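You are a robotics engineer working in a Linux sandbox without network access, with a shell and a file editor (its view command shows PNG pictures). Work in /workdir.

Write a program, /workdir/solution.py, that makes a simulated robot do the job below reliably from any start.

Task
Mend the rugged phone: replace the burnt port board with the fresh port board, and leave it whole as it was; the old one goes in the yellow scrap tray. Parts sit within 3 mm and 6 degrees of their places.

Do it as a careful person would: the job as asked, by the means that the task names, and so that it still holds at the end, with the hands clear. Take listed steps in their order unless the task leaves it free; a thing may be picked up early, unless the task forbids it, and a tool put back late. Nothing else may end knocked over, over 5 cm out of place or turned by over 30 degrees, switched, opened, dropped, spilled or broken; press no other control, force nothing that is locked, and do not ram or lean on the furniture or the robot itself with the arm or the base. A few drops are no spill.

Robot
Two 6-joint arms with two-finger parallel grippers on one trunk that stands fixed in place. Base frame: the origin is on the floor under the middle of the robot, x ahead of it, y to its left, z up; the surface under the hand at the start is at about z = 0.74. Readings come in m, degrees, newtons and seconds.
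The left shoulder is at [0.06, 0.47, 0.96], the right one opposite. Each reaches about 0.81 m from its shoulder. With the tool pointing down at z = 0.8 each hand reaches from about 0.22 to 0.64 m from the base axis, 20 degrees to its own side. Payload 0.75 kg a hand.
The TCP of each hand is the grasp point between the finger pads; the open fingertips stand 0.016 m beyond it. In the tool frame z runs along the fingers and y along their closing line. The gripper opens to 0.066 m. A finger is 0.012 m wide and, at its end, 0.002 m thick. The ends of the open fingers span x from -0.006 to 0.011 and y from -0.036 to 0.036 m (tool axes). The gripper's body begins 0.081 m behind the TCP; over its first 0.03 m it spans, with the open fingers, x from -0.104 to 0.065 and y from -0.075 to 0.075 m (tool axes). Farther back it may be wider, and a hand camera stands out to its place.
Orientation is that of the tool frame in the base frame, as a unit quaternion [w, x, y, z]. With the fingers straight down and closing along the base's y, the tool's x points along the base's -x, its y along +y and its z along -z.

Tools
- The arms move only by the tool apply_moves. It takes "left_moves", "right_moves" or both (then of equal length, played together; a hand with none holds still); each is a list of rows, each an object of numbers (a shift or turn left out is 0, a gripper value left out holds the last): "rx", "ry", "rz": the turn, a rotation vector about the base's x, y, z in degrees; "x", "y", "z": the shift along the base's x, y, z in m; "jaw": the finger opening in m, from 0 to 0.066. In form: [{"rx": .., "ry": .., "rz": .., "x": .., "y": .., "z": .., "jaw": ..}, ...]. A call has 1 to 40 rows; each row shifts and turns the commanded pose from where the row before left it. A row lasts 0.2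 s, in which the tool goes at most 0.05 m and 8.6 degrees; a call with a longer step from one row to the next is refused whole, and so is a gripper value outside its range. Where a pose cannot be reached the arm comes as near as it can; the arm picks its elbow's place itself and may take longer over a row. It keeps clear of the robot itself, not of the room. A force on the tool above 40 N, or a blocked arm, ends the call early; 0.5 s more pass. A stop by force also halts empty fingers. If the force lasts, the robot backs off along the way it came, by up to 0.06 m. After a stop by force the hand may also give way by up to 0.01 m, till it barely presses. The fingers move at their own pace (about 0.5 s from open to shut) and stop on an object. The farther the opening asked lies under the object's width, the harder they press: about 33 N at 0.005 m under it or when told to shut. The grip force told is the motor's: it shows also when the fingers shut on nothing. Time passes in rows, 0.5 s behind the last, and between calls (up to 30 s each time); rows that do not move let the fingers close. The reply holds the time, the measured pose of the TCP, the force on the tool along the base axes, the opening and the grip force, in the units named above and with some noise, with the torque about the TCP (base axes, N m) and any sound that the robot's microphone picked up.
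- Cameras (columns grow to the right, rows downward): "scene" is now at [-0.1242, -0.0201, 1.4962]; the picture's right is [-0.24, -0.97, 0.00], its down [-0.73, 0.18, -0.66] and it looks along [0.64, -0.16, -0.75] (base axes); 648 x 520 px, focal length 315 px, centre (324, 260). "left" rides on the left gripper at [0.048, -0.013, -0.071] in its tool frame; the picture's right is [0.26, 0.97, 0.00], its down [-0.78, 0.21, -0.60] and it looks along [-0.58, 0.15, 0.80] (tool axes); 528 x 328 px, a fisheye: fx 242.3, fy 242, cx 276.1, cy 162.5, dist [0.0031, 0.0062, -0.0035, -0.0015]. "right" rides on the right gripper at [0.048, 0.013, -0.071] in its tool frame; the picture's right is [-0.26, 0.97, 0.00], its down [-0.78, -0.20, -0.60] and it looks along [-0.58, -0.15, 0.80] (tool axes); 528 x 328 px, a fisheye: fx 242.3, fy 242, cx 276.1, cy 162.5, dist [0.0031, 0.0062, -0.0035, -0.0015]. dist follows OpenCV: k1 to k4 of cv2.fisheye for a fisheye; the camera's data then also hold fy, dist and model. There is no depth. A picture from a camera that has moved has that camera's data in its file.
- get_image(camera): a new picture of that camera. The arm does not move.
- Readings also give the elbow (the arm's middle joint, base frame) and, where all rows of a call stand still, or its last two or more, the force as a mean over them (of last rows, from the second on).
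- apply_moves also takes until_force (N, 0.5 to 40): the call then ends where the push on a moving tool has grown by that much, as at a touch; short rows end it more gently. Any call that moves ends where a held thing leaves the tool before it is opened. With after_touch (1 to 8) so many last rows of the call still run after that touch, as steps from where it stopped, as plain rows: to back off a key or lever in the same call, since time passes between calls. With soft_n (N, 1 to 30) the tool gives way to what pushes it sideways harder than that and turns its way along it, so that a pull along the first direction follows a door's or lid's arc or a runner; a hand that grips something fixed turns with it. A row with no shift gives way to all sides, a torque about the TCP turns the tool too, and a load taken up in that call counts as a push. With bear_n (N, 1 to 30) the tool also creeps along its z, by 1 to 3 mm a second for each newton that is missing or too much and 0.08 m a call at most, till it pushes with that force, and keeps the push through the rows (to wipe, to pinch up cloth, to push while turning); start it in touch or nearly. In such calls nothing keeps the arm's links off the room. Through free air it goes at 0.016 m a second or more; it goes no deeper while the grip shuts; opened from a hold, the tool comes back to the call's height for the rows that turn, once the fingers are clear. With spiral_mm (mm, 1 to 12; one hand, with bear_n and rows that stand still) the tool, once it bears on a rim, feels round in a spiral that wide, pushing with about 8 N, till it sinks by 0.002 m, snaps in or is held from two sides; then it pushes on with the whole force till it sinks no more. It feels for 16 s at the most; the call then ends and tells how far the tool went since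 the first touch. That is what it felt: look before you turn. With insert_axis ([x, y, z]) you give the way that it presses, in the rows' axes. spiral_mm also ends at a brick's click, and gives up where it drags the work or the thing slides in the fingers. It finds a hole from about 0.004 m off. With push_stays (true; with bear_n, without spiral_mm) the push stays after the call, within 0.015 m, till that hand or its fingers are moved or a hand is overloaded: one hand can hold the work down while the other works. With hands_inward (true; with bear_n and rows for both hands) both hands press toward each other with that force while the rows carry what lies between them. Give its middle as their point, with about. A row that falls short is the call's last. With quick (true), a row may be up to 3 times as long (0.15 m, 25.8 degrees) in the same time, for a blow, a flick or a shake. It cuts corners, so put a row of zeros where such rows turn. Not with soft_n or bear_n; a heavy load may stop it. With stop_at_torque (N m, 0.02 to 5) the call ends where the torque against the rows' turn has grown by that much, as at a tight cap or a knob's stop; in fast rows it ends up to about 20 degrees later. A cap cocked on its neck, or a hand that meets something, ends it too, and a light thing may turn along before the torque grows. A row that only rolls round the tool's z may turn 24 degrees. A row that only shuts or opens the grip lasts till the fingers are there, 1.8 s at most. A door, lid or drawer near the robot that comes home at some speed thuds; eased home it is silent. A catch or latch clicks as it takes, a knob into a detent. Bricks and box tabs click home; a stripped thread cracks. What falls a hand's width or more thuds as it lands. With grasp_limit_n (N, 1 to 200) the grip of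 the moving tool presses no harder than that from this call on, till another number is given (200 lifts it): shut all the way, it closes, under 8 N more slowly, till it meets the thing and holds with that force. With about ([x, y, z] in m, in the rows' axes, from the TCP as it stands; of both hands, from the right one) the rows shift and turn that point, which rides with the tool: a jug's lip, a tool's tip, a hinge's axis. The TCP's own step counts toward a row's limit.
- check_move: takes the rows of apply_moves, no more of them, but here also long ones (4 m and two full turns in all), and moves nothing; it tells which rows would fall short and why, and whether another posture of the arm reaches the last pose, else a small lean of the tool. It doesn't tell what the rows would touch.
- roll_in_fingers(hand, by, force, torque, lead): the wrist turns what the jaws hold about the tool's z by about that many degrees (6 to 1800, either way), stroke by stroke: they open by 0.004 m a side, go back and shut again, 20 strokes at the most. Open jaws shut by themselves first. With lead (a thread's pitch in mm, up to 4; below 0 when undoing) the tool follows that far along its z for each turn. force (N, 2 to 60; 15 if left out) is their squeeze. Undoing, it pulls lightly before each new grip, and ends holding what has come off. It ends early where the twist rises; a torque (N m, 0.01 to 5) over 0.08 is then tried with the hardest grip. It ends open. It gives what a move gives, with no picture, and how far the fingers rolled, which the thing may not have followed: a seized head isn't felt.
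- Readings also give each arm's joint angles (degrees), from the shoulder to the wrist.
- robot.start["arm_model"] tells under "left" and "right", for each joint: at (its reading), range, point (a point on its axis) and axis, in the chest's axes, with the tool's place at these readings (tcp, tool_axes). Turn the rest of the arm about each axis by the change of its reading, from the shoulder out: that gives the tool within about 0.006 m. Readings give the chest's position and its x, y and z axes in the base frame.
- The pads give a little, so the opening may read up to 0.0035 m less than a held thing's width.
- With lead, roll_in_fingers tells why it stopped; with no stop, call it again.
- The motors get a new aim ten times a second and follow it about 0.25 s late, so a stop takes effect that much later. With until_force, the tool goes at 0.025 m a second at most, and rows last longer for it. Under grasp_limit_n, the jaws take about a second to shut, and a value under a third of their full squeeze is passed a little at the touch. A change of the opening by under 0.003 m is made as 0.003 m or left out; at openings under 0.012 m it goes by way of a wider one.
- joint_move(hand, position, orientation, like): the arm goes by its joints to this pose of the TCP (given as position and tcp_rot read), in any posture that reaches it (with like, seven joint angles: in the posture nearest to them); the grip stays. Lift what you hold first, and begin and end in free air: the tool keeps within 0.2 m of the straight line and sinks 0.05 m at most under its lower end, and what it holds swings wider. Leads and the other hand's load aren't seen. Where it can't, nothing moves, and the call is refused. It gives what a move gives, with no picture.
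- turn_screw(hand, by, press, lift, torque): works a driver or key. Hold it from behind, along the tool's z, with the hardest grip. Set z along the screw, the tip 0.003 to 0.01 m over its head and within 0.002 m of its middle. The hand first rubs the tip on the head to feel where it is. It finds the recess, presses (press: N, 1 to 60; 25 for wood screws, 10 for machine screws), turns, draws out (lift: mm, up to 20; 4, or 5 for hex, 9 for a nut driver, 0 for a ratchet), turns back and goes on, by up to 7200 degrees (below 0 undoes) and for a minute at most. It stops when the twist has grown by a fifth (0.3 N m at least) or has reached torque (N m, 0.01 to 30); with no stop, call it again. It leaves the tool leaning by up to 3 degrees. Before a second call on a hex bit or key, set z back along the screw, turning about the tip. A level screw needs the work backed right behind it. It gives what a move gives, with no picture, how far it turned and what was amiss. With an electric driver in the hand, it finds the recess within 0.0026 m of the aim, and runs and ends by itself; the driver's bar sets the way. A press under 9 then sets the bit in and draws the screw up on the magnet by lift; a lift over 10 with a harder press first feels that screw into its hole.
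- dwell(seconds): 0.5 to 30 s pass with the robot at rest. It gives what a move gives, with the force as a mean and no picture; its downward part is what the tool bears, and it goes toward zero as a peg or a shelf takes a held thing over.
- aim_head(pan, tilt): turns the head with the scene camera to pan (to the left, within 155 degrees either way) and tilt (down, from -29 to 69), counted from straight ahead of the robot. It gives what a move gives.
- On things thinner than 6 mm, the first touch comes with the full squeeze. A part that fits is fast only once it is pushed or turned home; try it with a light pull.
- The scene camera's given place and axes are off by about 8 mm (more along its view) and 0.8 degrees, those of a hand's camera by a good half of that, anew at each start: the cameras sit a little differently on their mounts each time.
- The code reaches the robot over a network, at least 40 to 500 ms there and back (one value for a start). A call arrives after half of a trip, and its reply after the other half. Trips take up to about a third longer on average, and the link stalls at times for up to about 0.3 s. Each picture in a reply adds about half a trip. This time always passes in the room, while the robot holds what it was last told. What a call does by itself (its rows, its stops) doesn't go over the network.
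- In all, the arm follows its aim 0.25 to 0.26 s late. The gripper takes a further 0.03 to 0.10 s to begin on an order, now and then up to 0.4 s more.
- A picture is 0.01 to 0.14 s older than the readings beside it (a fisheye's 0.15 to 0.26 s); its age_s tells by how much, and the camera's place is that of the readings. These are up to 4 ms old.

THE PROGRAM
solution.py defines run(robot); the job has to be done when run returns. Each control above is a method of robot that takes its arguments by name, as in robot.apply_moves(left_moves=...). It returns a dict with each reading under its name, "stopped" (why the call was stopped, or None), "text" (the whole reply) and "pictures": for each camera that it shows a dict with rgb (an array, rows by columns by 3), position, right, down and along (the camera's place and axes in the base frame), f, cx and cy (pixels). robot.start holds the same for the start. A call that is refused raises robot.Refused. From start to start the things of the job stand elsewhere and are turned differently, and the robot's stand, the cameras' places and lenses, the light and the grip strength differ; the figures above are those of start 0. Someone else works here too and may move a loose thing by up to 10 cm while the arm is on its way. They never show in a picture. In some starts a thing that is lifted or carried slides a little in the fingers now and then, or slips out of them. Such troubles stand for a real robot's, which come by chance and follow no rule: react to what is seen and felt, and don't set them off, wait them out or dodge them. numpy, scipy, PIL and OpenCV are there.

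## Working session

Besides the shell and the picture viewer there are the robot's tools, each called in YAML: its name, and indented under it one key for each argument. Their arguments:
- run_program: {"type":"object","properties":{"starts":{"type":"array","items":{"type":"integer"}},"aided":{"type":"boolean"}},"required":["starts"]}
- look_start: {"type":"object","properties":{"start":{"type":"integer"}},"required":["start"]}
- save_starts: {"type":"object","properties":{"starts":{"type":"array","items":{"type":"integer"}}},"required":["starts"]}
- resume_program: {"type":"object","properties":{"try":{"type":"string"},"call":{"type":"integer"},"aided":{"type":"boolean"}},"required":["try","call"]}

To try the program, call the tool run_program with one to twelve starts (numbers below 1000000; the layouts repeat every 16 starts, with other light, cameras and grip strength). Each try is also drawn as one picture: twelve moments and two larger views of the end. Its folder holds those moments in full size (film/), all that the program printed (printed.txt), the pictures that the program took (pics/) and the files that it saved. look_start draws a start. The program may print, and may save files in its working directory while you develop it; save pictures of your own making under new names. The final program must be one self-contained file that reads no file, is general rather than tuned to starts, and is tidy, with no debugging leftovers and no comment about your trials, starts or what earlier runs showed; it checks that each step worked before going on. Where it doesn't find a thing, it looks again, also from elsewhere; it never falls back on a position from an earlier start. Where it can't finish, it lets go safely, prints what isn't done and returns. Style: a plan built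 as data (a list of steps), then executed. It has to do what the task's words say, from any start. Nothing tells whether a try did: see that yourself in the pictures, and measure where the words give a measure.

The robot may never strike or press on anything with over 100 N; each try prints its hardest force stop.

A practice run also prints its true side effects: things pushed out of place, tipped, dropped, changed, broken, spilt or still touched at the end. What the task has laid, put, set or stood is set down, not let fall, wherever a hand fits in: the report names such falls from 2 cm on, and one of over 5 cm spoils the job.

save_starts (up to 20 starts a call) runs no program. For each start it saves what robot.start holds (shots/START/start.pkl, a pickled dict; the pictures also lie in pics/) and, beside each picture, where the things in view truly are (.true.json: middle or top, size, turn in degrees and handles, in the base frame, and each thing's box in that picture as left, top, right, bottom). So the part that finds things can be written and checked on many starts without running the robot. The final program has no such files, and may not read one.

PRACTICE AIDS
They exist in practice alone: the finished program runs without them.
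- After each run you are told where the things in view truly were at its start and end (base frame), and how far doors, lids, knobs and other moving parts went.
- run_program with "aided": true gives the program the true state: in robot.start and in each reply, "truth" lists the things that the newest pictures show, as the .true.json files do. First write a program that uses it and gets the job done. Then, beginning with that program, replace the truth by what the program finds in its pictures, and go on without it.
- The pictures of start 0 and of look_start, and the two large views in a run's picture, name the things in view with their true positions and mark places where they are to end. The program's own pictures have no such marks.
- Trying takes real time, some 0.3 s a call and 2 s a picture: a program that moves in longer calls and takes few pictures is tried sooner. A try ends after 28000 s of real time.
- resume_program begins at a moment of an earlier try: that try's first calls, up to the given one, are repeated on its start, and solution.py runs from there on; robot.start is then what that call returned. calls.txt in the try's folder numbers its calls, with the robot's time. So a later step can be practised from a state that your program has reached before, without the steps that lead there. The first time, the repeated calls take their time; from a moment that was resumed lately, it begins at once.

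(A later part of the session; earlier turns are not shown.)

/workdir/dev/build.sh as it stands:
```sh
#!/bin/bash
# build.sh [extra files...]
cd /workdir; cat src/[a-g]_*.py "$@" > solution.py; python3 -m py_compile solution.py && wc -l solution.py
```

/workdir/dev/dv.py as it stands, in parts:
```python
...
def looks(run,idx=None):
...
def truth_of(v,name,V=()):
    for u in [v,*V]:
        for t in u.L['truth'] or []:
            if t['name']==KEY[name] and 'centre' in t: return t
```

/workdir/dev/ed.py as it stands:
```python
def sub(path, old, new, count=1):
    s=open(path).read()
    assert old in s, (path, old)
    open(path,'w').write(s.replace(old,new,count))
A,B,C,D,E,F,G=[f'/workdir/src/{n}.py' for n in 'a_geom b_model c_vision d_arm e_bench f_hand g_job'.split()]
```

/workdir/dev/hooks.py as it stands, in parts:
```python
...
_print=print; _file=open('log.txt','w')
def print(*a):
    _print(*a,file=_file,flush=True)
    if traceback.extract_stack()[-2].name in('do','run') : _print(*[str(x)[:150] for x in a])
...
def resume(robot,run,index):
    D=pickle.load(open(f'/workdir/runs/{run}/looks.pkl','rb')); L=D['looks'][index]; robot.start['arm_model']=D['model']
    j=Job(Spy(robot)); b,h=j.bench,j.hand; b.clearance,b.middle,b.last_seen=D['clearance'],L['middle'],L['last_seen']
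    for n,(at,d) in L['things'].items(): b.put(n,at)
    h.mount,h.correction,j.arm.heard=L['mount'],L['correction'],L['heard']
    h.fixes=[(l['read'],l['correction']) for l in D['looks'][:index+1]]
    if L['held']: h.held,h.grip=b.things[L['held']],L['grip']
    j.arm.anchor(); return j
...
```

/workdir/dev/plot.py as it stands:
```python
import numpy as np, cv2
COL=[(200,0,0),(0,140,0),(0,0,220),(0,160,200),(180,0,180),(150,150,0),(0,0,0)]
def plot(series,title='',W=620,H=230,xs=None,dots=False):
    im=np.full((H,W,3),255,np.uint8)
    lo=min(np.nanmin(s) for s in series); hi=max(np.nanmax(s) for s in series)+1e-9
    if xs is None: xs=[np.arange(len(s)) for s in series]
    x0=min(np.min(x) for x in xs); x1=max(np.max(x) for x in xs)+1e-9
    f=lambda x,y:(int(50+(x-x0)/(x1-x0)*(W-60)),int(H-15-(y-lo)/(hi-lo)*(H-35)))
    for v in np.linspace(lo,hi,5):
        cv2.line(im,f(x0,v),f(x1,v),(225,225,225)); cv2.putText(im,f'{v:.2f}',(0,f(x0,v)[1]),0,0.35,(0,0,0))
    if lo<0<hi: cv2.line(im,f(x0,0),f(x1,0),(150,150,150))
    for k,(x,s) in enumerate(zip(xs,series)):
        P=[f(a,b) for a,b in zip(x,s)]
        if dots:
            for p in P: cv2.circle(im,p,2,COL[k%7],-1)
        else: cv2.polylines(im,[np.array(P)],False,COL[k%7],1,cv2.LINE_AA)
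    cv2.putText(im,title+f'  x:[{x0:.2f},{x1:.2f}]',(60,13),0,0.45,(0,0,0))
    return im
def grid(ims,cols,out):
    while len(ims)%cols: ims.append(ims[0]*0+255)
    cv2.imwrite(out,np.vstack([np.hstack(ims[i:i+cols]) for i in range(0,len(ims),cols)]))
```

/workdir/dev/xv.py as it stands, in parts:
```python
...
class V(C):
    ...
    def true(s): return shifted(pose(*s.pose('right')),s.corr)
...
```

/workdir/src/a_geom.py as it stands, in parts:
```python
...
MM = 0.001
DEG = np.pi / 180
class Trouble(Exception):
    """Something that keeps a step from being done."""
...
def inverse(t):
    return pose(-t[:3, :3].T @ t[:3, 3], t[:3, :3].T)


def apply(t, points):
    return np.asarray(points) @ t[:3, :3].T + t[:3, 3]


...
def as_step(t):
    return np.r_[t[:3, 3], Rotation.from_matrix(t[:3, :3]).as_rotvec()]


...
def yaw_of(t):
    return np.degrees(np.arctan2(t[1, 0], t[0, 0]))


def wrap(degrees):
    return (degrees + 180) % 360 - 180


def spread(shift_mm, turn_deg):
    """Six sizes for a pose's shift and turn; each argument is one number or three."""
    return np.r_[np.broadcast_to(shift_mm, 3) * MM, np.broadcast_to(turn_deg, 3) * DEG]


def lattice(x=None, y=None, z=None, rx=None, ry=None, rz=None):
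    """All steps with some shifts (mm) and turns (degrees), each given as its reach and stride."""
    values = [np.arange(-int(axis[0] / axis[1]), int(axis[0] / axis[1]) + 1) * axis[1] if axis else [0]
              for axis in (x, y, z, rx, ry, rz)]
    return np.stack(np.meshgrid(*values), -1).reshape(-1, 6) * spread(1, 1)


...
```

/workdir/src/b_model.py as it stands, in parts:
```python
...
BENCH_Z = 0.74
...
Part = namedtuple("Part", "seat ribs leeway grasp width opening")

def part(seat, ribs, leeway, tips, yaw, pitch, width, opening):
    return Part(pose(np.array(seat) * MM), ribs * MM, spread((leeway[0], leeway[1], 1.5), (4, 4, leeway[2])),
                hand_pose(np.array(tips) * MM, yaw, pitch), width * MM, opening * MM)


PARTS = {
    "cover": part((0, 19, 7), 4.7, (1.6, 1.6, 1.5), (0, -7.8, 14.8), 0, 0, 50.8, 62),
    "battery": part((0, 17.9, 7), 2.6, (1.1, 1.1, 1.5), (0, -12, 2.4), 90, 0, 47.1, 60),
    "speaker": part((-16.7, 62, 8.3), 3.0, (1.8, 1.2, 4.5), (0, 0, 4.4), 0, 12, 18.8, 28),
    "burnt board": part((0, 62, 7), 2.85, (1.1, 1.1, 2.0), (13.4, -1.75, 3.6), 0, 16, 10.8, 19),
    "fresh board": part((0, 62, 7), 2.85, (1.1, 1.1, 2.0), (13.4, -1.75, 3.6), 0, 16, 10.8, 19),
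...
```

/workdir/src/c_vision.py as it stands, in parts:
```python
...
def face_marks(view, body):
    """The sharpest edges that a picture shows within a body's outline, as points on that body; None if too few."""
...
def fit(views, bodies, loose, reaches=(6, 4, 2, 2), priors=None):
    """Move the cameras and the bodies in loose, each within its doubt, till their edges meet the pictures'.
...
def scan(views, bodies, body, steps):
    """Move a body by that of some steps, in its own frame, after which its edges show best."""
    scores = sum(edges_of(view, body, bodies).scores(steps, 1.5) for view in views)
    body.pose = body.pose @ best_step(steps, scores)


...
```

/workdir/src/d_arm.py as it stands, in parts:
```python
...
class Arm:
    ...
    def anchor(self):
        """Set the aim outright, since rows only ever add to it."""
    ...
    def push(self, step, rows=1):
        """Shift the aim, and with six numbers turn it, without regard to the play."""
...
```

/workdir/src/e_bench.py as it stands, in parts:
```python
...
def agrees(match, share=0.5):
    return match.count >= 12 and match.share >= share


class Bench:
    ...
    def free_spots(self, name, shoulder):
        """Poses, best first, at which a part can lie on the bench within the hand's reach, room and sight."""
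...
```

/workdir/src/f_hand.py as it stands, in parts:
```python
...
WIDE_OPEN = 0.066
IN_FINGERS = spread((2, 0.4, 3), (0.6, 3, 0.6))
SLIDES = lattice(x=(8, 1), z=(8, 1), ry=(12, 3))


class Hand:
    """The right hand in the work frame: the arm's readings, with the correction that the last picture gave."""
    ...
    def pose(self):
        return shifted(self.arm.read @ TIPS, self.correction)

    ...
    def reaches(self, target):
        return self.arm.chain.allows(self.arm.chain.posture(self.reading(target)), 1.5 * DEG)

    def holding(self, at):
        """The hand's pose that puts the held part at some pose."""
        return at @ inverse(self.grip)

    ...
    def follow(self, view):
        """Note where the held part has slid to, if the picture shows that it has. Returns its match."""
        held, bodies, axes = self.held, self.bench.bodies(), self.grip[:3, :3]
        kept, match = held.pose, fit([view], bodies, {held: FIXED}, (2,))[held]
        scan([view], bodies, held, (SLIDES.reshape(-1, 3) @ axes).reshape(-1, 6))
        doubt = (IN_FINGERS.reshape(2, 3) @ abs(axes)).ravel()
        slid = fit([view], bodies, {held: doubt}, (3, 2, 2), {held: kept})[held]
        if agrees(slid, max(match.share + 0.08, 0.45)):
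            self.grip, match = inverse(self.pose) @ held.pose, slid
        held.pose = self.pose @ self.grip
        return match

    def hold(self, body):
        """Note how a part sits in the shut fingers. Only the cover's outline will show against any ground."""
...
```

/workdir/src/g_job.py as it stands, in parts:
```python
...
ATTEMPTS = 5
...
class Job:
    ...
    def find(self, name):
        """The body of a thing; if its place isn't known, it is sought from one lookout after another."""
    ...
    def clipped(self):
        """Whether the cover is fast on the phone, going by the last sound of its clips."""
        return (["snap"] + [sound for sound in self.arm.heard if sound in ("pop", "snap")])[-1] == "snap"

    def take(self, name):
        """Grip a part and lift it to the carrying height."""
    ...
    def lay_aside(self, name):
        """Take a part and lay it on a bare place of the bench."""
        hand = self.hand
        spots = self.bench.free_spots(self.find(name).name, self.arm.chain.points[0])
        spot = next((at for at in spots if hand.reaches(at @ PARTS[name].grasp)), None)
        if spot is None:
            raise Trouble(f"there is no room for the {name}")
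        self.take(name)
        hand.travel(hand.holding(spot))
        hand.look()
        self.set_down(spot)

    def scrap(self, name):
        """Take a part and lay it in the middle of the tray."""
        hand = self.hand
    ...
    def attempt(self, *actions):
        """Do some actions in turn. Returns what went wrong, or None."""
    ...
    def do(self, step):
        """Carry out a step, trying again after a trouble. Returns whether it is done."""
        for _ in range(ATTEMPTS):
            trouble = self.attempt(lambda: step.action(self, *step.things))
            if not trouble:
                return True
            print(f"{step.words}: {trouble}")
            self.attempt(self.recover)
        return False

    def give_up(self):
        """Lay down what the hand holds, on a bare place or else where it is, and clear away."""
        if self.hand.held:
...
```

```bash
cd /workdir && cat > /tmp/e.py <<'EOF'
exec(open('dev/ed.py').read())
sub(F,'''IN_FINGERS = spread((2, 0.4, 3), (0.6, 3, 0.6))
SLIDES = lattice(x=(8, 1), z=(8, 1), ry=(12, 3))
''','''IN_FINGERS = spread((1, 0.4, 4), (0.6, 2, 0.6))
SLIDES = [lattice(x=(2, 1), z=(8, 1)), lattice(x=(8, 1), z=(8, 1), ry=(12, 3))]
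''')
sub(F,'''        scan([view], bodies, held, (SLIDES.reshape(-1, 3) @ axes).reshape(-1, 6))
        doubt = (IN_FINGERS.reshape(2, 3) @ abs(axes)).ravel()
        slid = fit([view], bodies, {held: doubt}, (3, 2, 2), {held: kept})[held]
        if agrees(slid, max(match.share + 0.08, 0.45)):
            self.grip, match = inverse(self.pose) @ held.pose, slid
''','''        doubt = (IN_FINGERS.reshape(2, 3) @ abs(axes)).ravel()
        for steps in SLIDES:
            held.pose = kept
            scan([view], bodies, held, (steps.reshape(-1, 3) @ axes).reshape(-1, 6))
            slid = fit([view], bodies, {held: doubt}, (3, 2, 2), {held: kept})[held]
            if agrees(slid, max(match.share + 0.08, 0.45)):
                self.grip, match = inverse(self.pose) @ held.pose, slid
''')
sub(B,'''def part(seat, ribs, leeway, tips, yaw, pitch, width, opening):
    return Part(pose(np.array(seat) * MM), ribs * MM, spread((leeway[0], leeway[1], 1.5), (4, 4, leeway[2])),
''','''def part(seat, ribs, leeway, tips, yaw, pitch, width, opening):
    return Part(pose(np.array(seat) * MM), ribs * MM, spread(leeway[:3], (4, 4, leeway[3])),
''')
sub(B,'(1.6, 1.6, 1.5)','(1.6, 1.6, 3.2, 1.5)')
sub(B,'(1.1, 1.1, 1.5)','(1.1, 1.1, 1.5, 1.5)')
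sub(B,'(1.8, 1.2, 4.5)','(1.8, 1.2, 1.5, 4.5)')
s=open(B).read().replace('(1.1, 1.1, 2.0)','(1.1, 1.1, 1.5, 2.0)'); open(B,'w').write(s)
sub(G,'''        spots = self.bench.free_spots(self.find(name).name, self.arm.chain.points[0])
        spot = next((at for at in spots if hand.reaches(at @ PARTS[name].grasp)), None)
        if spot is None:
            raise Trouble(f"there is no room for the {name}")
        self.take(name)
''','''        self.take(name)
        for spot in self.bench.free_spots(name, self.arm.chain.points[0]):
            if hand.reaches(spot @ PARTS[name].grasp) and hand.reaches(hand.holding(spot)):
                break
        else:
            raise Trouble(f"there is no room for the {name}")
''')
sub(G,'''        """Carry out a step, trying again after a trouble. Returns whether it is done."""
        for _ in range(ATTEMPTS):
''','''        """Carry out a step, trying again after a trouble, now and then with a new grip. Returns whether it is done."""
        for count in range(ATTEMPTS):
''')
sub(G,'''            self.attempt(self.recover)
        return False
''','''            self.attempt(self.recover)
            if self.hand.held and count % 2:
                self.attempt(lambda: self.lay_aside(self.hand.held.name))
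        return False
''')
EOF
python3 /tmp/e.py; cat > dev/replay_hold.py <<'EOF'
exec(open('dev/dv.py').read())
import types,re
for r in sys.argv[1:]:
    V=looks(r); h=None
    hold=V[0].L['things']['holder'][0]
    for v in V:
        L=v.L
        if L['tag']=='hold':
            name=V[v.i+1].L['held'] if v.i+1<len(V) else None
            if not name: continue
            b=v.bench.things[name]; marks=None if name=='cover' else face_marks(v,b); grip=g0=inverse(v.hand)@b.pose; lg=None
        elif L['held']:
            b=v.bench.things[name]; b.marks=marks; b.pose=v.hand@grip
            h=types.SimpleNamespace(held=b,bench=v.bench,grip=grip,pose=v.hand)
            m=Hand.follow(h,v)
            t=truth_of(v,name)
            if h.grip is not grip or (lg is not None and not np.allclose(lg,L['grip'])):
                P=np.vstack(b.shape.solids); mid=(P.max(0)+P.min(0))/2
                ph=truth_of(V[0],'phone',V)['centre']; true=pose((*ph[:2],BENCH_Z))@inverse(hold)
                err=lambda g: ((apply(true@v.hand@g,mid)-t['centre'])/MM).round(1) if t else None
                tilt=lambda g: round(np.degrees(np.arccos((v.hand@g)[2,2])),1)
                print(v.tag,name,f'{m.share:.2f}','new',(as_step(inverse(g0)@h.grip)/spread(1,1)).round(1),'err',err(h.grip),'was',err(L['grip']),'tilt',tilt(h.grip),tilt(L['grip']),t and t['tilt'])
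            grip=h.grip; lg=L['grip']
EOF
python3 dev/replay_hold.py 035_start28 035_start26 035_start27 035_start30 035_start31 034_start18 034_start20 034_start24 034_start25
```

```text
035_start28 L8 lay_aside cover 0.82 new [ 0.2 -0.  -5.5 -0.3 -1.1 -0.3] err [-0.1  0.5 -0.1] was [-0.1  0.5 -0. ] tilt 1.1 1.1 1
035_start28 L28 lay_aside speaker 0.76 new [-0.1  0.1 -1.2  0.1 -0.6 -0.2] err [-0.5 -0.8 -0.3] was [-0.7 -1.9 -0.5] tilt 1.6 9.2 1
035_start26 L8 lay_aside cover 0.98 new [ 0.2 -0.1  0.  -0.3 -0.7 -0.5] err [ 0.8  0.7 -1.1] was [ 0.8  0.7 -1. ] tilt 0.9 0.9 1
035_start26 L49 put_in fresh board 0.97 new [ 0.2  0.1 -3.9 -0.  -2.8 -0.4] err [-0.2 -1.2  0.4] was [-0.1 -1.2  0.3] tilt 3.0 3.4 4
035_start30 L7 take cover 0.96 new [ 0.5 -0.1 -0.2  0.  -0.7 -0.6] err [ 0.1 -0.  -1.1] was [ 0.1 -0.  -1.1] tilt 0.5 0.5 1
035_start30 L49 put_in fresh board 1.00 new [ 0.1 -0.1 -1.6 -0.1 -1.2 -0. ] err [-0.1 -0.8  1.6] was [-0.1 -0.8  1.6] tilt 1.8 1.9 2
034_start20 L50 put_in fresh board 0.96 new [ 0.  -0.  -2.  -0.3  0.  -0.1] err [ 0.  -0.4 -0.5] was [ 0.  -0.4 -0.5] tilt 0.3 0.3 1
034_start24 L7 take cover 0.83 new [ 0.3 -0.4  0.9  0.3 -1.8 -0.4] err [0.5 0.5 1.1] was [0.5 0.5 1.2] tilt 1.7 1.6 2
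034_start24 L8 lay_aside cover 0.94 new [ 1.4 -0.  -0.2  0.6 -2.7 -0.8] err [-1.   0.3 -1.2] was [-1.   0.3 -1.2] tilt 0.7 0.7 0
034_start24 L71 put_in battery 0.99 new [ 0.1  0.1 -5.1  0.5 -0.1 -0.2] err [-0.2  0.5  0.1] was [-0.2  0.5  0.1] tilt 0.8 0.8 1
034_start24 L84 put_in cover 0.95 new [-0.3 -0.1  0.3  0.2  0.5 -0.1] err [-0.3  1.1 -0.2] was [-0.2  1.1 -0.2] tilt 0.7 0.8 1
034_start25 L8 lay_aside cover 0.94 new [ 0.2 -0.2  0.1 -0.1 -0.2 -0.4] err [ 1.1 -2.6 -0.2] was [ 1.1 -2.6 -0.2] tilt 0.1 0.1 1
034_start25 L18 lay_aside battery 1.00 new [ 0.   0.1 -2.9  0.8 -0.   0.1] err [ 1.8  1.8 -0.8] was [ 1.8  1.8 -0.8] tilt 0.8 0.8 1
```

```bash
cd /workdir && dev/build.sh dev/hooks.py
```

```text
1506 solution.py
```

run_program:
  starts: [28,32,33,34,35,36,37,38,39,40,41,42]
  aided: true

```text
start 28: the program ran to its end; ended at 413 s after 269 calls; force stops 0; side effects: none; picture: runs/036_start28/film.png
truly, at the start (base frame, m): fresh port board middle [0.344, -0.02, 0.756], turned 169.0 degrees; orange back cover middle [0.5, -0.116, 0.768], turned 180.0 degrees; yellow scrap tray top [0.35, -0.205, 0.744], turned -180.0 degrees; board rest middle [0.344, -0.02, 0.746], turned 169.0 degrees; yellow scrap tray middle [0.35, -0.205, 0.752], turned -180.0 degrees; leaflet middle [0.544, -0.433, 0.873], turned -174.0 degrees; rugged phone middle [0.5, -0.135, 0.759], turned 180.0 degrees
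truly, at the end (base frame, m): fresh port board middle [0.5, -0.073, 0.761], turned -180.0 degrees; orange back cover middle [0.5, -0.116, 0.768], turned -180.0 degrees; burnt port board middle [0.35, -0.201, 0.748], turned 180.0 degrees; yellow scrap tray top [0.35, -0.205, 0.744], turned -180.0 degrees; yellow scrap tray middle [0.35, -0.205, 0.752], turned -180.0 degrees; board rest middle [0.344, -0.02, 0.746], turned 169.0 degrees; rugged phone middle [0.5, -0.135, 0.759], turned -180.0 degrees; leaflet middle [0.544, -0.433, 0.873], turned -174.0 degrees
The phone is mended, and the burnt board lies in the tray.

start 32: the program ran to its end; ended at 426 s after 317 calls; force stops 0; side effects: none; picture: runs/036_start32/film.png
truly, at the start (base frame, m): fresh port board middle [0.36, -0.071, 0.756], turned -150.0 degrees; orange back cover middle [0.5, -0.116, 0.768], turned 180.0 degrees; yellow scrap tray top [0.35, -0.205, 0.744], turned -180.0 degrees; board rest middle [0.36, -0.071, 0.746], turned -150.0 degrees; rugged phone middle [0.5, -0.135, 0.759], turned 180.0 degrees; yellow scrap tray middle [0.35, -0.205, 0.752], turned -180.0 degrees; leaflet middle [0.529, -0.468, 0.873], turned 174.0 degrees
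truly, at the end (base frame, m): fresh port board middle [0.5, -0.073, 0.761], turned -180.0 degrees; orange back cover middle [0.5, -0.116, 0.768], turned -180.0 degrees; burnt port board middle [0.348, -0.205, 0.748], turned 180.0 degrees; yellow scrap tray top [0.35, -0.205, 0.744], turned -180.0 degrees; board rest middle [0.36, -0.071, 0.746], turned -150.0 degrees; yellow scrap tray middle [0.35, -0.205, 0.752], turned -180.0 degrees; rugged phone middle [0.5, -0.135, 0.759], turned -180.0 degrees; leaflet middle [0.529, -0.468, 0.873], turned 174.0 degrees
put the battery back: the battery isn't where it was
The phone is mended, and the burnt board lies in the tray.

start 33: the program ran to its end; ended at 377 s after 281 calls; force stops 0; side effects: none; picture: runs/036_start33/film.png
truly, at the start (base frame, m): fresh port board middle [0.348, -0.057, 0.756], turned 169.0 degrees; orange back cover middle [0.5, -0.116, 0.768], turned -180.0 degrees; yellow scrap tray top [0.37, -0.181, 0.744], turned 174.0 degrees; board rest middle [0.348, -0.057, 0.746], turned 169.0 degrees; yellow scrap tray middle [0.37, -0.181, 0.752], turned 174.0 degrees; rugged phone middle [0.5, -0.135, 0.759], turned -180.0 degrees; leaflet middle [0.505, -0.464, 0.873], turned -175.0 degrees
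truly, at the end (base frame, m): fresh port board middle [0.5, -0.073, 0.761], turned 180.0 degrees; orange back cover middle [0.5, -0.116, 0.768], turned -180.0 degrees; burnt port board middle [0.37, -0.183, 0.748], turned 174.0 degrees; yellow scrap tray top [0.37, -0.181, 0.744], turned 174.0 degrees; board rest middle [0.348, -0.057, 0.746], turned 169.0 degrees; yellow scrap tray middle [0.37, -0.181, 0.752], turned 174.0 degrees; rugged phone middle [0.5, -0.135, 0.759], turned -180.0 degrees; leaflet middle [0.505, -0.464, 0.873], turned -175.0 degrees
The phone is mended, and the burnt board lies in the tray.

start 34: the program ran to its end; ended at 394 s after 293 calls; force stops 0; side effects: none; picture: runs/036_start34/film.png
truly, at the start (base frame, m): fresh port board middle [0.354, -0.047, 0.756], turned -153.0 degrees; orange back cover middle [0.5, -0.116, 0.768], turned 180.0 degrees; yellow scrap tray top [0.357, -0.163, 0.744], turned -176.0 degrees; board rest middle [0.354, -0.047, 0.746], turned -153.0 degrees; yellow scrap tray middle [0.357, -0.163, 0.752], turned -176.0 degrees; rugged phone middle [0.5, -0.135, 0.759], turned 180.0 degrees; leaflet middle [0.527, -0.493, 0.873], turned -174.0 degrees
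truly, at the end (base frame, m): fresh port board middle [0.5, -0.073, 0.761], turned -180.0 degrees; orange back cover middle [0.5, -0.116, 0.768], turned -180.0 degrees; burnt port board middle [0.355, -0.166, 0.748], turned -177.0 degrees; yellow scrap tray top [0.356, -0.165, 0.744], turned -177.0 degrees; yellow scrap tray middle [0.356, -0.165, 0.752], turned -177.0 degrees; board rest middle [0.354, -0.047, 0.746], turned -153.0 degrees; rugged phone middle [0.5, -0.135, 0.759], turned -180.0 degrees; leaflet middle [0.527, -0.493, 0.873], turned -174.0 degrees
The phone is mended, and the burnt board lies in the tray.

start 35: the program ran to its end; ended at 479 s after 311 calls; force stops 0; side effects: none; picture: runs/036_start35/film.png
truly, at the start (base frame, m): fresh port board middle [0.418, -0.067, 0.756], turned 163.0 degrees; orange back cover middle [0.55, -0.166, 0.768], turned 180.0 degrees; yellow scrap tray top [0.4, -0.255, 0.744], turned -180.0 degrees; board rest middle [0.418, -0.067, 0.746], turned 163.0 degrees; yellow scrap tray middle [0.4, -0.255, 0.752], turned -180.0 degrees; rugged phone middle [0.55, -0.185, 0.759], turned 180.0 degrees; leaflet middle [0.571, -0.526, 0.873], turned -172.0 degrees
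truly, at the end (base frame, m): fresh port board middle [0.549, -0.124, 0.761], turned -180.0 degrees; orange back cover middle [0.55, -0.166, 0.768], turned 180.0 degrees; burnt port board middle [0.399, -0.256, 0.748], turned 180.0 degrees; yellow scrap tray top [0.4, -0.255, 0.744], turned 180.0 degrees; yellow scrap tray middle [0.4, -0.255, 0.752], turned 180.0 degrees; board rest middle [0.418, -0.067, 0.746], turned 163.0 degrees; rugged phone middle [0.55, -0.185, 0.759], turned 180.0 degrees; leaflet middle [0.571, -0.526, 0.873], turned -172.0 degrees
The phone is mended, and the burnt board lies in the tray.

start 36: the program ran to its end; ended at 518 s after 295 calls; force stops 0; side effects: none; picture: runs/036_start36/film.png
truly, at the start (base frame, m): fresh port board middle [0.337, -0.024, 0.756], turned 173.0 degrees; orange back cover middle [0.5, -0.116, 0.768], turned 180.0 degrees; yellow scrap tray top [0.35, -0.205, 0.744], turned -180.0 degrees; board rest middle [0.337, -0.024, 0.746], turned 173.0 degrees; leaflet middle [0.515, -0.484, 0.873], turned 176.0 degrees; yellow scrap tray middle [0.35, -0.205, 0.752], turned -180.0 degrees; rugged phone middle [0.5, -0.135, 0.759], turned 180.0 degrees
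truly, at the end (base frame, m): fresh port board middle [0.5, -0.073, 0.761], turned -180.0 degrees; orange back cover middle [0.5, -0.116, 0.768], turned -180.0 degrees; burnt port board middle [0.35, -0.205, 0.748], turned 179.0 degrees; yellow scrap tray top [0.35, -0.205, 0.744], turned -180.0 degrees; yellow scrap tray middle [0.35, -0.205, 0.752], turned -180.0 degrees; board rest middle [0.337, -0.024, 0.746], turned 173.0 degrees; rugged phone middle [0.5, -0.135, 0.759], turned -180.0 degrees; leaflet middle [0.515, -0.484, 0.873], turned 176.0 degrees
The phone is mended, and the burnt board lies in the tray.

start 37: the program ran to its end; ended at 580 s after 323 calls; force stops 0; side effects: none; picture: runs/036_start37/film.png
truly, at the start (base frame, m): fresh port board middle [0.331, -0.048, 0.756], turned -148.0 degrees; orange back cover middle [0.5, -0.116, 0.768], turned 180.0 degrees; yellow scrap tray top [0.35, -0.205, 0.744], turned -180.0 degrees; yellow scrap tray middle [0.35, -0.205, 0.752], turned -180.0 degrees; rugged phone middle [0.5, -0.135, 0.759], turned 180.0 degrees; leaflet middle [0.522, -0.489, 0.873], turned -179.0 degrees; board rest middle [0.331, -0.048, 0.746], turned -148.0 degrees
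truly, at the end (base frame, m): fresh port board middle [0.499, -0.073, 0.761], turned 180.0 degrees; orange back cover middle [0.5, -0.116, 0.768], turned 180.0 degrees; burnt port board middle [0.351, -0.206, 0.748], turned 179.0 degrees; yellow scrap tray top [0.35, -0.205, 0.744], turned -180.0 degrees; board rest middle [0.331, -0.048, 0.746], turned -148.0 degrees; yellow scrap tray middle [0.35, -0.205, 0.752], turned -180.0 degrees; rugged phone middle [0.5, -0.135, 0.759], turned 180.0 degrees; leaflet middle [0.522, -0.489, 0.873], turned -179.0 degrees
press the cover home: the cover isn't where it was
The phone is mended, and the burnt board lies in the tray.

start 38: the program ran to its end; ended at 186 s after 119 calls; force stops 0; side effects: none; picture: runs/036_start38/film.png
truly, at the start (base frame, m): fresh port board middle [0.357, -0.029, 0.756], turned -152.0 degrees; orange back cover middle [0.5, -0.116, 0.768], turned 180.0 degrees; yellow scrap tray top [0.35, -0.205, 0.744], turned -180.0 degrees; board rest middle [0.357, -0.029, 0.746], turned -152.0 degrees; leaflet middle [0.492, -0.447, 0.873], turned -180.0 degrees; yellow scrap tray middle [0.35, -0.205, 0.752], turned -180.0 degrees; rugged phone middle [0.5, -0.135, 0.759], turned 180.0 degrees
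truly, at the end (base frame, m): fresh port board middle [0.357, -0.029, 0.756], turned -152.0 degrees; orange back cover middle [0.482, -0.122, 0.773], turned -157.0 degrees; yellow scrap tray top [0.35, -0.205, 0.744], turned -180.0 degrees; yellow scrap tray middle [0.35, -0.205, 0.752], turned -180.0 degrees; board rest middle [0.357, -0.029, 0.746], turned -152.0 degrees; rugged phone middle [0.49, -0.14, 0.764], turned -157.0 degrees; leaflet middle [0.492, -0.447, 0.873], turned -180.0 degrees
take the cover off: the cover didn't come off
take the cover off: the cover didn't come off
take the cover off: the cover isn't where it was
take the cover off: the cover didn't come off
take the cover off: the cover isn't where it was
Not done: take the cover off; take the battery out; take the speaker out; put the burnt board in the tray; put the fresh board in; put the speaker bac

start 39: the program ran to its end; ended at 402 s after 286 calls; force stops 0; side effects: none; picture: runs/036_start39/film.png
truly, at the start (base frame, m): fresh port board middle [0.329, -0.042, 0.756], turned -175.0 degrees; orange back cover middle [0.5, -0.116, 0.768], turned 180.0 degrees; yellow scrap tray top [0.35, -0.205, 0.744], turned -180.0 degrees; board rest middle [0.329, -0.042, 0.746], turned -175.0 degrees; yellow scrap tray middle [0.35, -0.205, 0.752], turned -180.0 degrees; leaflet middle [0.536, -0.478, 0.873], turned 173.0 degrees; rugged phone middle [0.5, -0.135, 0.759], turned 180.0 degrees
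truly, at the end (base frame, m): fresh port board middle [0.5, -0.074, 0.761], turned -180.0 degrees; orange back cover middle [0.5, -0.116, 0.768], turned -180.0 degrees; burnt port board middle [0.35, -0.206, 0.748], turned 179.0 degrees; yellow scrap tray top [0.35, -0.205, 0.744], turned 180.0 degrees; board rest middle [0.329, -0.042, 0.746], turned -175.0 degrees; yellow scrap tray middle [0.35, -0.205, 0.752], turned 180.0 degrees; rugged phone middle [0.5, -0.135, 0.759], turned -180.0 degrees; leaflet middle [0.536, -0.478, 0.873], turned 173.0 degrees
The phone is mended, and the burnt board lies in the tray.

start 40: the program ran to its end; ended at 368 s after 281 calls; force stops 0; side effects: none; picture: runs/036_start40/film.png
truly, at the start (base frame, m): fresh port board middle [0.374, -0.074, 0.756], turned -177.0 degrees; orange back cover middle [0.5, -0.116, 0.768], turned 180.0 degrees; yellow scrap tray top [0.35, -0.205, 0.744], turned -180.0 degrees; leaflet middle [0.497, -0.483, 0.873], turned 176.0 degrees; board rest middle [0.374, -0.074, 0.746], turned -177.0 degrees; yellow scrap tray middle [0.35, -0.205, 0.752], turned -180.0 degrees; rugged phone middle [0.5, -0.135, 0.759], turned 180.0 degrees
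truly, at the end (base frame, m): fresh port board middle [0.5, -0.073, 0.761], turned -180.0 degrees; orange back cover middle [0.5, -0.116, 0.768], turned -180.0 degrees; burnt port board middle [0.349, -0.204, 0.748], turned 179.0 degrees; yellow scrap tray top [0.35, -0.205, 0.744], turned 180.0 degrees; board rest middle [0.374, -0.074, 0.746], turned -177.0 degrees; yellow scrap tray middle [0.35, -0.205, 0.752], turned 180.0 degrees; rugged phone middle [0.5, -0.135, 0.759], turned -180.0 degrees; leaflet middle [0.497, -0.483, 0.873], turned 176.0 degrees
The phone is mended, and the burnt board lies in the tray.

start 41: the program ran to its end; ended at 555 s after 295 calls; force stops 0; side effects: none; picture: runs/036_start41/film.png
truly, at the start (base frame, m): fresh port board middle [0.345, -0.08, 0.756], turned 170.0 degrees; orange back cover middle [0.5, -0.116, 0.768], turned 180.0 degrees; yellow scrap tray top [0.35, -0.205, 0.744], turned -180.0 degrees; leaflet middle [0.543, -0.436, 0.873], turned 162.0 degrees; yellow scrap tray middle [0.35, -0.205, 0.752], turned -180.0 degrees; rugged phone middle [0.5, -0.135, 0.759], turned 180.0 degrees; board rest middle [0.345, -0.08, 0.746], turned 170.0 degrees
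truly, at the end (base frame, m): fresh port board middle [0.5, -0.073, 0.761], turned 180.0 degrees; orange back cover middle [0.5, -0.115, 0.768], turned 180.0 degrees; burnt port board middle [0.35, -0.207, 0.748], turned 180.0 degrees; yellow scrap tray top [0.35, -0.205, 0.744], turned -180.0 degrees; board rest middle [0.345, -0.08, 0.746], turned 170.0 degrees; yellow scrap tray middle [0.35, -0.205, 0.752], turned -180.0 degrees; rugged phone middle [0.5, -0.135, 0.759], turned 180.0 degrees; leaflet middle [0.543, -0.436, 0.873], turned 162.0 degrees
put the battery back: the battery isn't where it was
The phone is mended, and the burnt board lies in the tray.

start 42: the program ran to its end; ended at 473 s after 288 calls; force stops 0; side effects: none; picture: runs/036_start42/film.png
truly, at the start (base frame, m): fresh port board middle [0.32, -0.049, 0.756], turned 169.0 degrees; orange back cover middle [0.5, -0.116, 0.768], turned 180.0 degrees; yellow scrap tray top [0.374, -0.181, 0.744], turned 112.0 degrees; board rest middle [0.32, -0.049, 0.746], turned 169.0 degrees; leaflet middle [0.511, -0.468, 0.873], turned 178.0 degrees; yellow scrap tray middle [0.374, -0.181, 0.752], turned 112.0 degrees; rugged phone middle [0.5, -0.135, 0.759], turned 180.0 degrees
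truly, at the end (base frame, m): fresh port board middle [0.499, -0.073, 0.761], turned -179.0 degrees; orange back cover middle [0.5, -0.116, 0.768], turned 180.0 degrees; burnt port board middle [0.374, -0.182, 0.748], turned 112.0 degrees; yellow scrap tray top [0.374, -0.181, 0.744], turned 112.0 degrees; yellow scrap tray middle [0.374, -0.181, 0.752], turned 112.0 degrees; board rest middle [0.32, -0.049, 0.746], turned 169.0 degrees; rugged phone middle [0.5, -0.135, 0.759], turned -180.0 degrees; leaflet middle [0.511, -0.468, 0.873], turned 178.0 degrees
The phone is mended, and the burnt board lies in the tray.
```

```bash
cd /workdir; grep -A62 "== take the cover off" runs/036_start38/log.txt | cut -c1-170
```

```text
== take the cover off (t=22, call 12)
   29 #15 L2 take tips [-2.5 12.1 53.1] dc [-2.7  0.8  0.2  0.1  0.1  0. ] hold:1.00/210 phon:0.93/175 cove:1.00/312 tray:0.78/27
   32 #17 L3 take tips [-1.7 10.3 33.6] dc [ 0.2 -0.2  0.1 -0.   0.  -0. ] hold:1.00/198 phon:0.92/158 cove:0.99/305 tray:0.00/16
   32 #18 L4 take tips [-1.  10.4 33.9] dc [ 0.2  0.1  0.2  0.  -0.1  0. ] hold:0.99/198 phon:0.88/173 cove:0.99/307 tray:0.00/16
   36 #20 L5 take tips [-0.4 11.1 24.4] dc [-0.5 -0.3 -0.1 -0.1  0.2  0. ] hold:0.99/194 phon:0.93/192 cove:0.98/302 tray:0.00/16
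         settle H0.6,0.4,-2.9,-0.0 H0.3,0.2,-1.8,-0.0 H0.5,0.4,-1.0,0.0 -> [ 0.2  0.  -1.1 -0.   0.1 -0. ] wind 1.2
   47 #27 L6 hold tips [ 0.3 11.6 22.8] dc [ 0.3  0.1 -0.1  0.1 -0.1  0. ] hold:0.99/189 phon:0.93/233 cove:0.97/282 tray:0.00/16
         push [0.  1.5] read [ 503.5 -120.4  789.1] twist -0.56 w 0.0507
         push [0.  0.9] read [ 503.6 -120.5  789.1] twist -0.86 w 0.0507
         push [2.5 0. ] read [ 503.6 -120.5  789.2] twist -0.82 w 0.0507
         push [2.5 0. ] read [ 503.5 -120.5  789.2] twist -0.82 w 0.0507
         push [2.5 0. ] read [ 503.5 -120.6  789.3] twist -0.8 w 0.0507
         push [2.5 0. ] read [ 503.5 -120.6  789.4] twist -0.81 w 0.0507
         push [2.5 0. ] read [ 503.5 -120.8  789.6] twist -0.77 w 0.0507
         push [2.5 0. ] read [ 502.5 -121.   791.2] twist -0.49 w 0.051
         push [2.5 1.4] read [ 502.5 -120.9  793.8] twist -0.69 w 0.051
         push [2.5 0.2] read [ 502.6 -120.7  794.1] twist -0.57 w 0.051
         push [2.5 0.9] read [ 502.1 -120.3  795.9] twist -0.47 w 0.051
         RELEASE cover [ 0.18  0.41  0.   -0.    0.   -0.05]
take the cover off: the cover didn't come off
   75 #46 L7 take tips [ 1.4 13.3 51.7] dc [-0.1 -0.3 -1.3 -0.1  0.  -0.2] hold:0.67/204 phon:0.93/305 cove:0.55/313 tray:0.63/19
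         refit cover 0.53/314 [ 0.8 23.1  7.   0.   0.   0. ] 
   78 #48 L8 take tips [ 0.1 11.9 29.5] dc [ 0.1 -1.6 -3.5 -0.4  0.4  0.1] hold:0.46/183 phon:0.85/280 cove:0.87/303
         settle H0.1,-0.1,4.1,-0.2 -> [-0.2  0.4  1.8  0.   0.1 -0.1] wind 0.5
   80 #50 L9 take tips [ 0.4 11.2 31.7] dc [-0.  -0.7 -0.1 -0.1  0.  -0. ] hold:0.47/182 phon:0.85/271 cove:0.88/305
   83 #52 L10 take tips [-0.2 12.5 26.7] dc [ 0.1 -0.3  0.   0.  -0.  -0. ] hold:0.48/172 phon:0.94/253 cove:0.95/303
         settle H0.5,-0.6,-2.9,-0.1 -> [ 0.5  0.6 -0.   0.1 -0.1  0.2] wind 0.3
         settle H0.5,0.6,-3.6,0.2 -> [ 0.  -1.1 -0.1 -0.1 -0.2 -0. ] wind 0.2
   91 #58 L11 hold tips [ 0.5 12.2 21.8] dc [ 0.1 -0.4 -0.3  0.1 -0.2 -0. ] hold:0.51/158 phon:0.98/261 cove:0.97/281
         push [0.  1.5] read [ 502.2 -118.7  793.2] twist -0.16 w 0.051
         push [0.  1.5] read [ 502. -119.  793.] twist -0.23 w 0.051
         push [2.5 1.5] read [ 501.2 -119.6  793.1] twist -0.18 w 0.051
         push [2.5 1.5] read [ 500.7 -119.9  793.5] twist -0.14 w 0.051
         push [2.5 1.5] read [ 500.7 -119.8  793.6] twist -0.06 w 0.051
         push [2.5 1.5] read [ 498.7 -120.5  794.2] twist -0.01 w 0.051
         push [2.5 1. ] read [ 497.6 -120.9  796.4] twist -0.04 w 0.051
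         push [2.5 0. ] read [ 498.  -121.   798.4] twist -0.01 w 0.051
         RELEASE cover [ 0.2   0.57 -0.    0.    0.   -0.21]
take the cover off: the cover didn't come off
  114 #74 L12 take tips [-1.  15.  58.3] dc [-0.2  3.4  4.9  0.5 -0.2  0.1] hold:0.90/218 phon:0.18/193 cove:0.14/315 tray:0.94/17
         refit cover 0.43/297 [-6.4 18.5  7.  -0.  -0.   9.8] 
take the cover off: the cover isn't where it was
  121 #78 L13 find tips [-98.7  23.8 109.9] dc [0.3 0.1 0.4 0.  0.2 0. ] hold:0.88/340 phon:0.22/801 batt:0.02/206 spea:0.11/56 burn:0.16/58 tray:1.00/141 boar:1.00/75 fr
         refit cover 0.73/333 [-10.5  22.7  16.6   0.   -0.   10.5] 
         refit cover 0.66/333 [  -7.4    5.5   16.6    0.     0.  -169.4] 
         refit cover 0.47/303 [ -13.5   38.4   16.6    0.     0.  -169.2] 
         refit cover 0.31/394 [ 16.3   4.3  16.6   0.    0.  -80.3] 
         refit cover 0.46/353 [-6.1 -8.7 18.5  0.  -0.  11.4] 
         refit cover 0.34/345 [  -3.6  -20.8   18.5    0.     0.  -169.1] 
      locate cover [ 495.9 -120.2  766.6   -0.     0.    13.2]
  128 #81 L14 take tips [-6.6 15.5 71.5] dc [-0.8  1.7  4.   0.4 -0.5 -0.1] hold:0.69/358 phon:0.23/223 cove:0.98/318
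  131 #83 L15 take tips [-3.8 16.  44.6] dc [ 0.4  1.   0.3 -0.   0.2 -0. ] hold:0.60/234 phon:0.19/245 cove:0.98/306
         settle -1.6,0.1,-1.4,0.1 0.2,1.5,-1.7,0.1 -> [-0.1 -0.2 -1.8 -0.  -0.3  0.1] wind 0.0
  135 #86 L16 take tips [-5.2 16.5 45.2] dc [ 0.1  0.1  0.1 -0.  -0.   0. ] hold:0.59/234 phon:0.17/227 cove:0.97/306
  138 #88 L17 take tips [-5.8 15.8 30.5] dc [ 0.1  0.2 -0.1 -0.   0.  -0. ] hold:0.63/193 phon:0.19/219 cove:0.86/301
         settle H0.3,0.4,2.9,0.1 -> [-0.2 -0.1 -0.5 -0.2  0.3  0. ] wind 0.1
         settle H-0.2,-0.0,-2.5,0.0 H-1.3,-1.2,-3.2,0.1 H1.3,0.8,-1.0,0.1 -> [-1.7 -1.3 -2.1 -0.2  0.3  0.1] wind 2.2
  150 #96 L18 hold tips [-4.  17.2 33.5] dc [0.1 0.1 0.1 0.  0.  0. ] hold:0.65/195 phon:0.22/246 cove:0.93/283
         push [0.  1.5] read [ 497.2 -120.1  795.2] twist -0.09 w 0.0507
         push [0.  1.5] read [ 497.1 -120.2  795.3] twist -0.04 w 0.0507
         push [2.5 1.5] read [ 496.2 -120.9  795.4] twist -0.01 w 0.0507
         push [2.5 1.5] read [ 496.4 -120.6  795.3] twist -0.12 w 0.0507
         push [2.5 1.5] read [ 496.  -120.8  795.3] twist -0.12 w 0.0507
```

```bash
cd /workdir && python3 - <<'EOF'
import glob,re
for f in sorted(glob.glob('runs/03[456]_*/log.txt')):
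    s=open(f).read(); 
    seg=s.split('== take the cover off')[1].split('== take the battery')[0]
    P=re.findall(r'push \[ *([-\d.]+) +([-\d.]+) *\] read \[ *([-\d.]+) +([-\d.]+) +([-\d.]+) *\] twist ([-\d.]+)',seg)
    P=[list(map(float,p)) for p in P]
    if not P: continue
    if 'start38' in f: P=P[:14]
    print(f[5:16],'n',len(P),'turn %.1f'%sum(p[1] for p in P),'z',' '.join('%.1f'%(p[4]-P[0][4]) for p in P[1:]),'| tw',' '.join('%.2f'%-p[5] for p in P))
EOF
```

```text
034_start18 n 4 turn 3.0 z -0.2 -0.2 0.0 | tw 0.33 1.02 1.00 0.84
034_start20 n 6 turn 2.4 z 0.0 0.1 0.1 0.2 1.7 | tw 0.57 0.82 0.88 0.75 0.82 0.62
034_start24 n 9 turn 3.2 z 0.2 0.2 0.5 0.5 0.8 1.2 1.5 5.6 | tw 0.50 0.98 0.98 0.93 0.91 0.85 0.79 0.65 0.08
034_start25 n 6 turn 2.7 z 0.0 0.2 0.2 0.3 2.5 | tw 0.62 0.61 1.00 0.96 0.81 0.41
035_start26 n 6 turn 3.0 z 0.1 0.1 0.3 0.3 0.5 | tw 0.30 1.02 0.93 1.01 0.94 0.76
035_start27 n 6 turn 2.6 z 0.0 0.0 0.1 0.2 4.1 | tw 0.53 0.90 0.88 0.93 0.87 0.11
035_start28 n 5 turn 3.0 z 0.0 0.1 0.3 1.5 | tw 0.45 1.01 0.97 0.92 0.73
035_start29 n 4 turn 3.0 z 0.0 0.0 0.2 | tw 0.34 0.81 0.79 0.67
035_start30 n 5 turn 3.0 z 0.0 0.1 0.4 3.1 | tw 0.46 0.95 0.87 0.80 0.23
035_start31 n 5 turn 2.7 z 0.0 0.1 0.0 1.0 | tw 0.51 0.91 1.09 1.06 0.87
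036_start28 n 4 turn 2.9 z 0.1 0.1 1.2 | tw 0.49 1.04 1.00 0.74
036_start32 n 5 turn 2.5 z 0.2 0.2 0.3 3.3 | tw 0.55 0.92 0.89 0.83 0.25
036_start33 n 7 turn 3.0 z -0.4 -0.4 -0.2 -0.2 -0.2 3.4 | tw 0.43 1.02 1.07 1.04 0.98 0.96 0.09
036_start34 n 6 turn 3.0 z -0.1 -0.1 0.0 0.1 0.5 | tw 0.37 0.92 0.90 0.87 0.88 0.75
036_start35 n 5 turn 2.6 z -0.1 0.1 0.7 3.6 | tw 0.54 0.83 0.83 0.76 0.27
036_start36 n 5 turn 2.4 z 0.0 -0.1 0.1 2.3 | tw 0.57 0.91 0.89 0.89 0.29
036_start37 n 5 turn 3.0 z 0.0 0.1 0.2 2.5 | tw 0.41 0.96 1.00 0.95 0.39
036_start38 n 14 turn 9.4 z 0.0 0.1 0.1 0.2 0.3 0.5 2.1 4.7 5.0 6.8 4.1 3.9 4.0 | tw 0.56 0.86 0.82 0.82 0.80 0.81 0.77 0.49 0.69 0.57 0.47 0.16 0.23 0.18
036_start39 n 6 turn 2.1 z -0.1 -0.2 -0.2 -0.1 0.2 | tw 0.61 0.72 0.76 0.74 0.72 0.61
036_start40 n 7 turn 2.9 z 0.0 0.1 0.1 0.2 0.5 3.8 | tw 0.49 0.95 0.95 0.92 0.90 0.81 0.31
036_start41 n 7 turn 2.9 z 0.0 0.1 0.2 0.2 0.5 4.3 | tw 0.49 0.90 0.89 0.89 0.85 0.81 0.05
036_start42 n 8 turn 3.1 z 0.0 0.1 0.1 0.2 0.4 1.0 4.4 | tw 0.64 0.63 0.92 0.85 0.81 0.74 0.62 0.10
```

```bash
cd /workdir && cat > /tmp/x.py <<'EOF'

def run(robot):
    j=resume(robot,'036_start38',6); arm=j.arm; h=j.hand
    F=[]
    old=arm.note
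    def note(r): F[:]=[r['right_force'],r['right_ft_torque']]; old(r)
    arm.note=note
    z0=arm.read[2,3]; y0=yaw_of(arm.read)
    def show(t): _print(t,'z %.1f'%((arm.read[2,3]-z0)/MM),'yaw %.1f'%wrap(yaw_of(arm.read)-y0),F,arm.width,arm.heard[-1:])
    for k in range(12):
        arm.push(np.array([0,0,0,0,0,1*DEG]),rows=2); show('t%d'%k)
        if arm.twist<-1.5: break
    for k in range(20):
        arm.push(np.array([0,0,1.25*MM,0,0,0]),rows=1); show('p%d'%k)
        if not j.clipped() or arm.read[2,3]>z0+3*MM: break
    arm.anchor(); show('end')
EOF
dev/build.sh dev/hooks.py /tmp/x.py; sed -n 24,30p runs/036_start38/calls.txt | cut -c1-160
```

```text
1522 solution.py
24 44.1 s apply_moves
25 45.7 s apply_moves
26 46.9 s apply_moves
27 47.2 s get_image
28 49.6 s apply_moves
29 51.0 s apply_moves
30 52.5 s apply_moves
```

resume_program:
  try: "036_start38"
  call: 27
  aided: true

```text
start 38: the program ran to its end; ended at 67 s after 14 calls; force stops 0; side effects: rugged cover is still touched; picture: runs/037_start38/film.png
truly, at the start (base frame, m): fresh port board middle [0.357, -0.029, 0.756], turned -152.0 degrees; orange back cover middle [0.5, -0.116, 0.768], turned 180.0 degrees; yellow scrap tray top [0.35, -0.205, 0.744], turned -180.0 degrees; board rest middle [0.357, -0.029, 0.746], turned -152.0 degrees; leaflet middle [0.492, -0.447, 0.873], turned -180.0 degrees; yellow scrap tray middle [0.35, -0.205, 0.752], turned -180.0 degrees; rugged phone middle [0.5, -0.135, 0.759], turned 180.0 degrees
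truly, at the end (base frame, m): fresh port board middle [0.357, -0.029, 0.756], turned -152.0 degrees; orange back cover middle [0.5, -0.116, 0.77], turned -179.0 degrees; yellow scrap tray top [0.35, -0.205, 0.744], turned -180.0 degrees; rugged phone middle [0.5, -0.135, 0.759], turned -180.0 degrees; yellow scrap tray middle [0.35, -0.205, 0.752], turned -180.0 degrees; board rest middle [0.357, -0.029, 0.746], turned -152.0 degrees; leaflet middle [0.492, -0.447, 0.873], turned -180.0 degrees; yellow plug middle [0.822, -0.133, 0.745], turned -180.0 degrees; yellow lead middle [0.85, -0.042, 0.743]; yellow plug middle [0.878, -0.133, 0.745], turned 180.0 degrees; blue plug middle [0.922, -0.129, 0.744], turned -180.0 degrees
t0 z 0.0 yaw 0.2 [[1.4, 1.5, 1.1], [-0.08, 0.01, -0.25]] 0.0507 []
t1 z -0.0 yaw 0.4 [[2.6, 2.8, -0.3], [-0.16, -0.02, -0.59]] 0.0507 []
t2 z -0.1 yaw 0.9 [[4.6, 5.3, 0.9], [-0.33, 0.0, -0.93]] 0.0507 []
t3 z -0.1 yaw 1.6 [[1.8, 2.8, 0.8], [-0.11, -0.13, -1.02]] 0.051 []
t4 z -0.1 yaw 2.2 [[-1.8, 0.2, 0.1], [-0.06, -0.07, -1.24]] 0.051 []
t5 z -0.1 yaw 3.0 [[1.4, 4.2, -1.0], [-0.15, -0.06, -1.37]] 0.051 []
t6 z -0.0 yaw 3.8 [[-2.0, 0.1, 0.5], [-0.09, -0.1, -1.48]] 0.0512 []
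t7 z 0.2 yaw 4.7 [[-5.5, -1.7, 0.1], [0.0, -0.08, -1.39]] 0.0515 []
t8 z 0.3 yaw 5.9 [[-6.5, -2.4, -0.8], [-0.02, -0.19, -1.41]] 0.0518 ['pop']
t9 z 0.5 yaw 6.4 [[-1.8, 1.0, -0.7], [-0.08, 0.07, -1.49]] 0.0518 ['pop']
t10 z 0.5 yaw 7.7 [[-6.7, -1.5, -0.1], [-0.04, -0.17, -1.57]] 0.0524 ['pop']
p0 z 0.8 yaw 7.7 [[-6.5, -3.4, -2.3], [-0.02, -0.18, -1.55]] 0.0524 ['pop']
end z 1.1 yaw 7.6 [[2.0, 1.5, 1.7], [-0.02, -0.02, -0.04]] 0.0524 ['pop']
```

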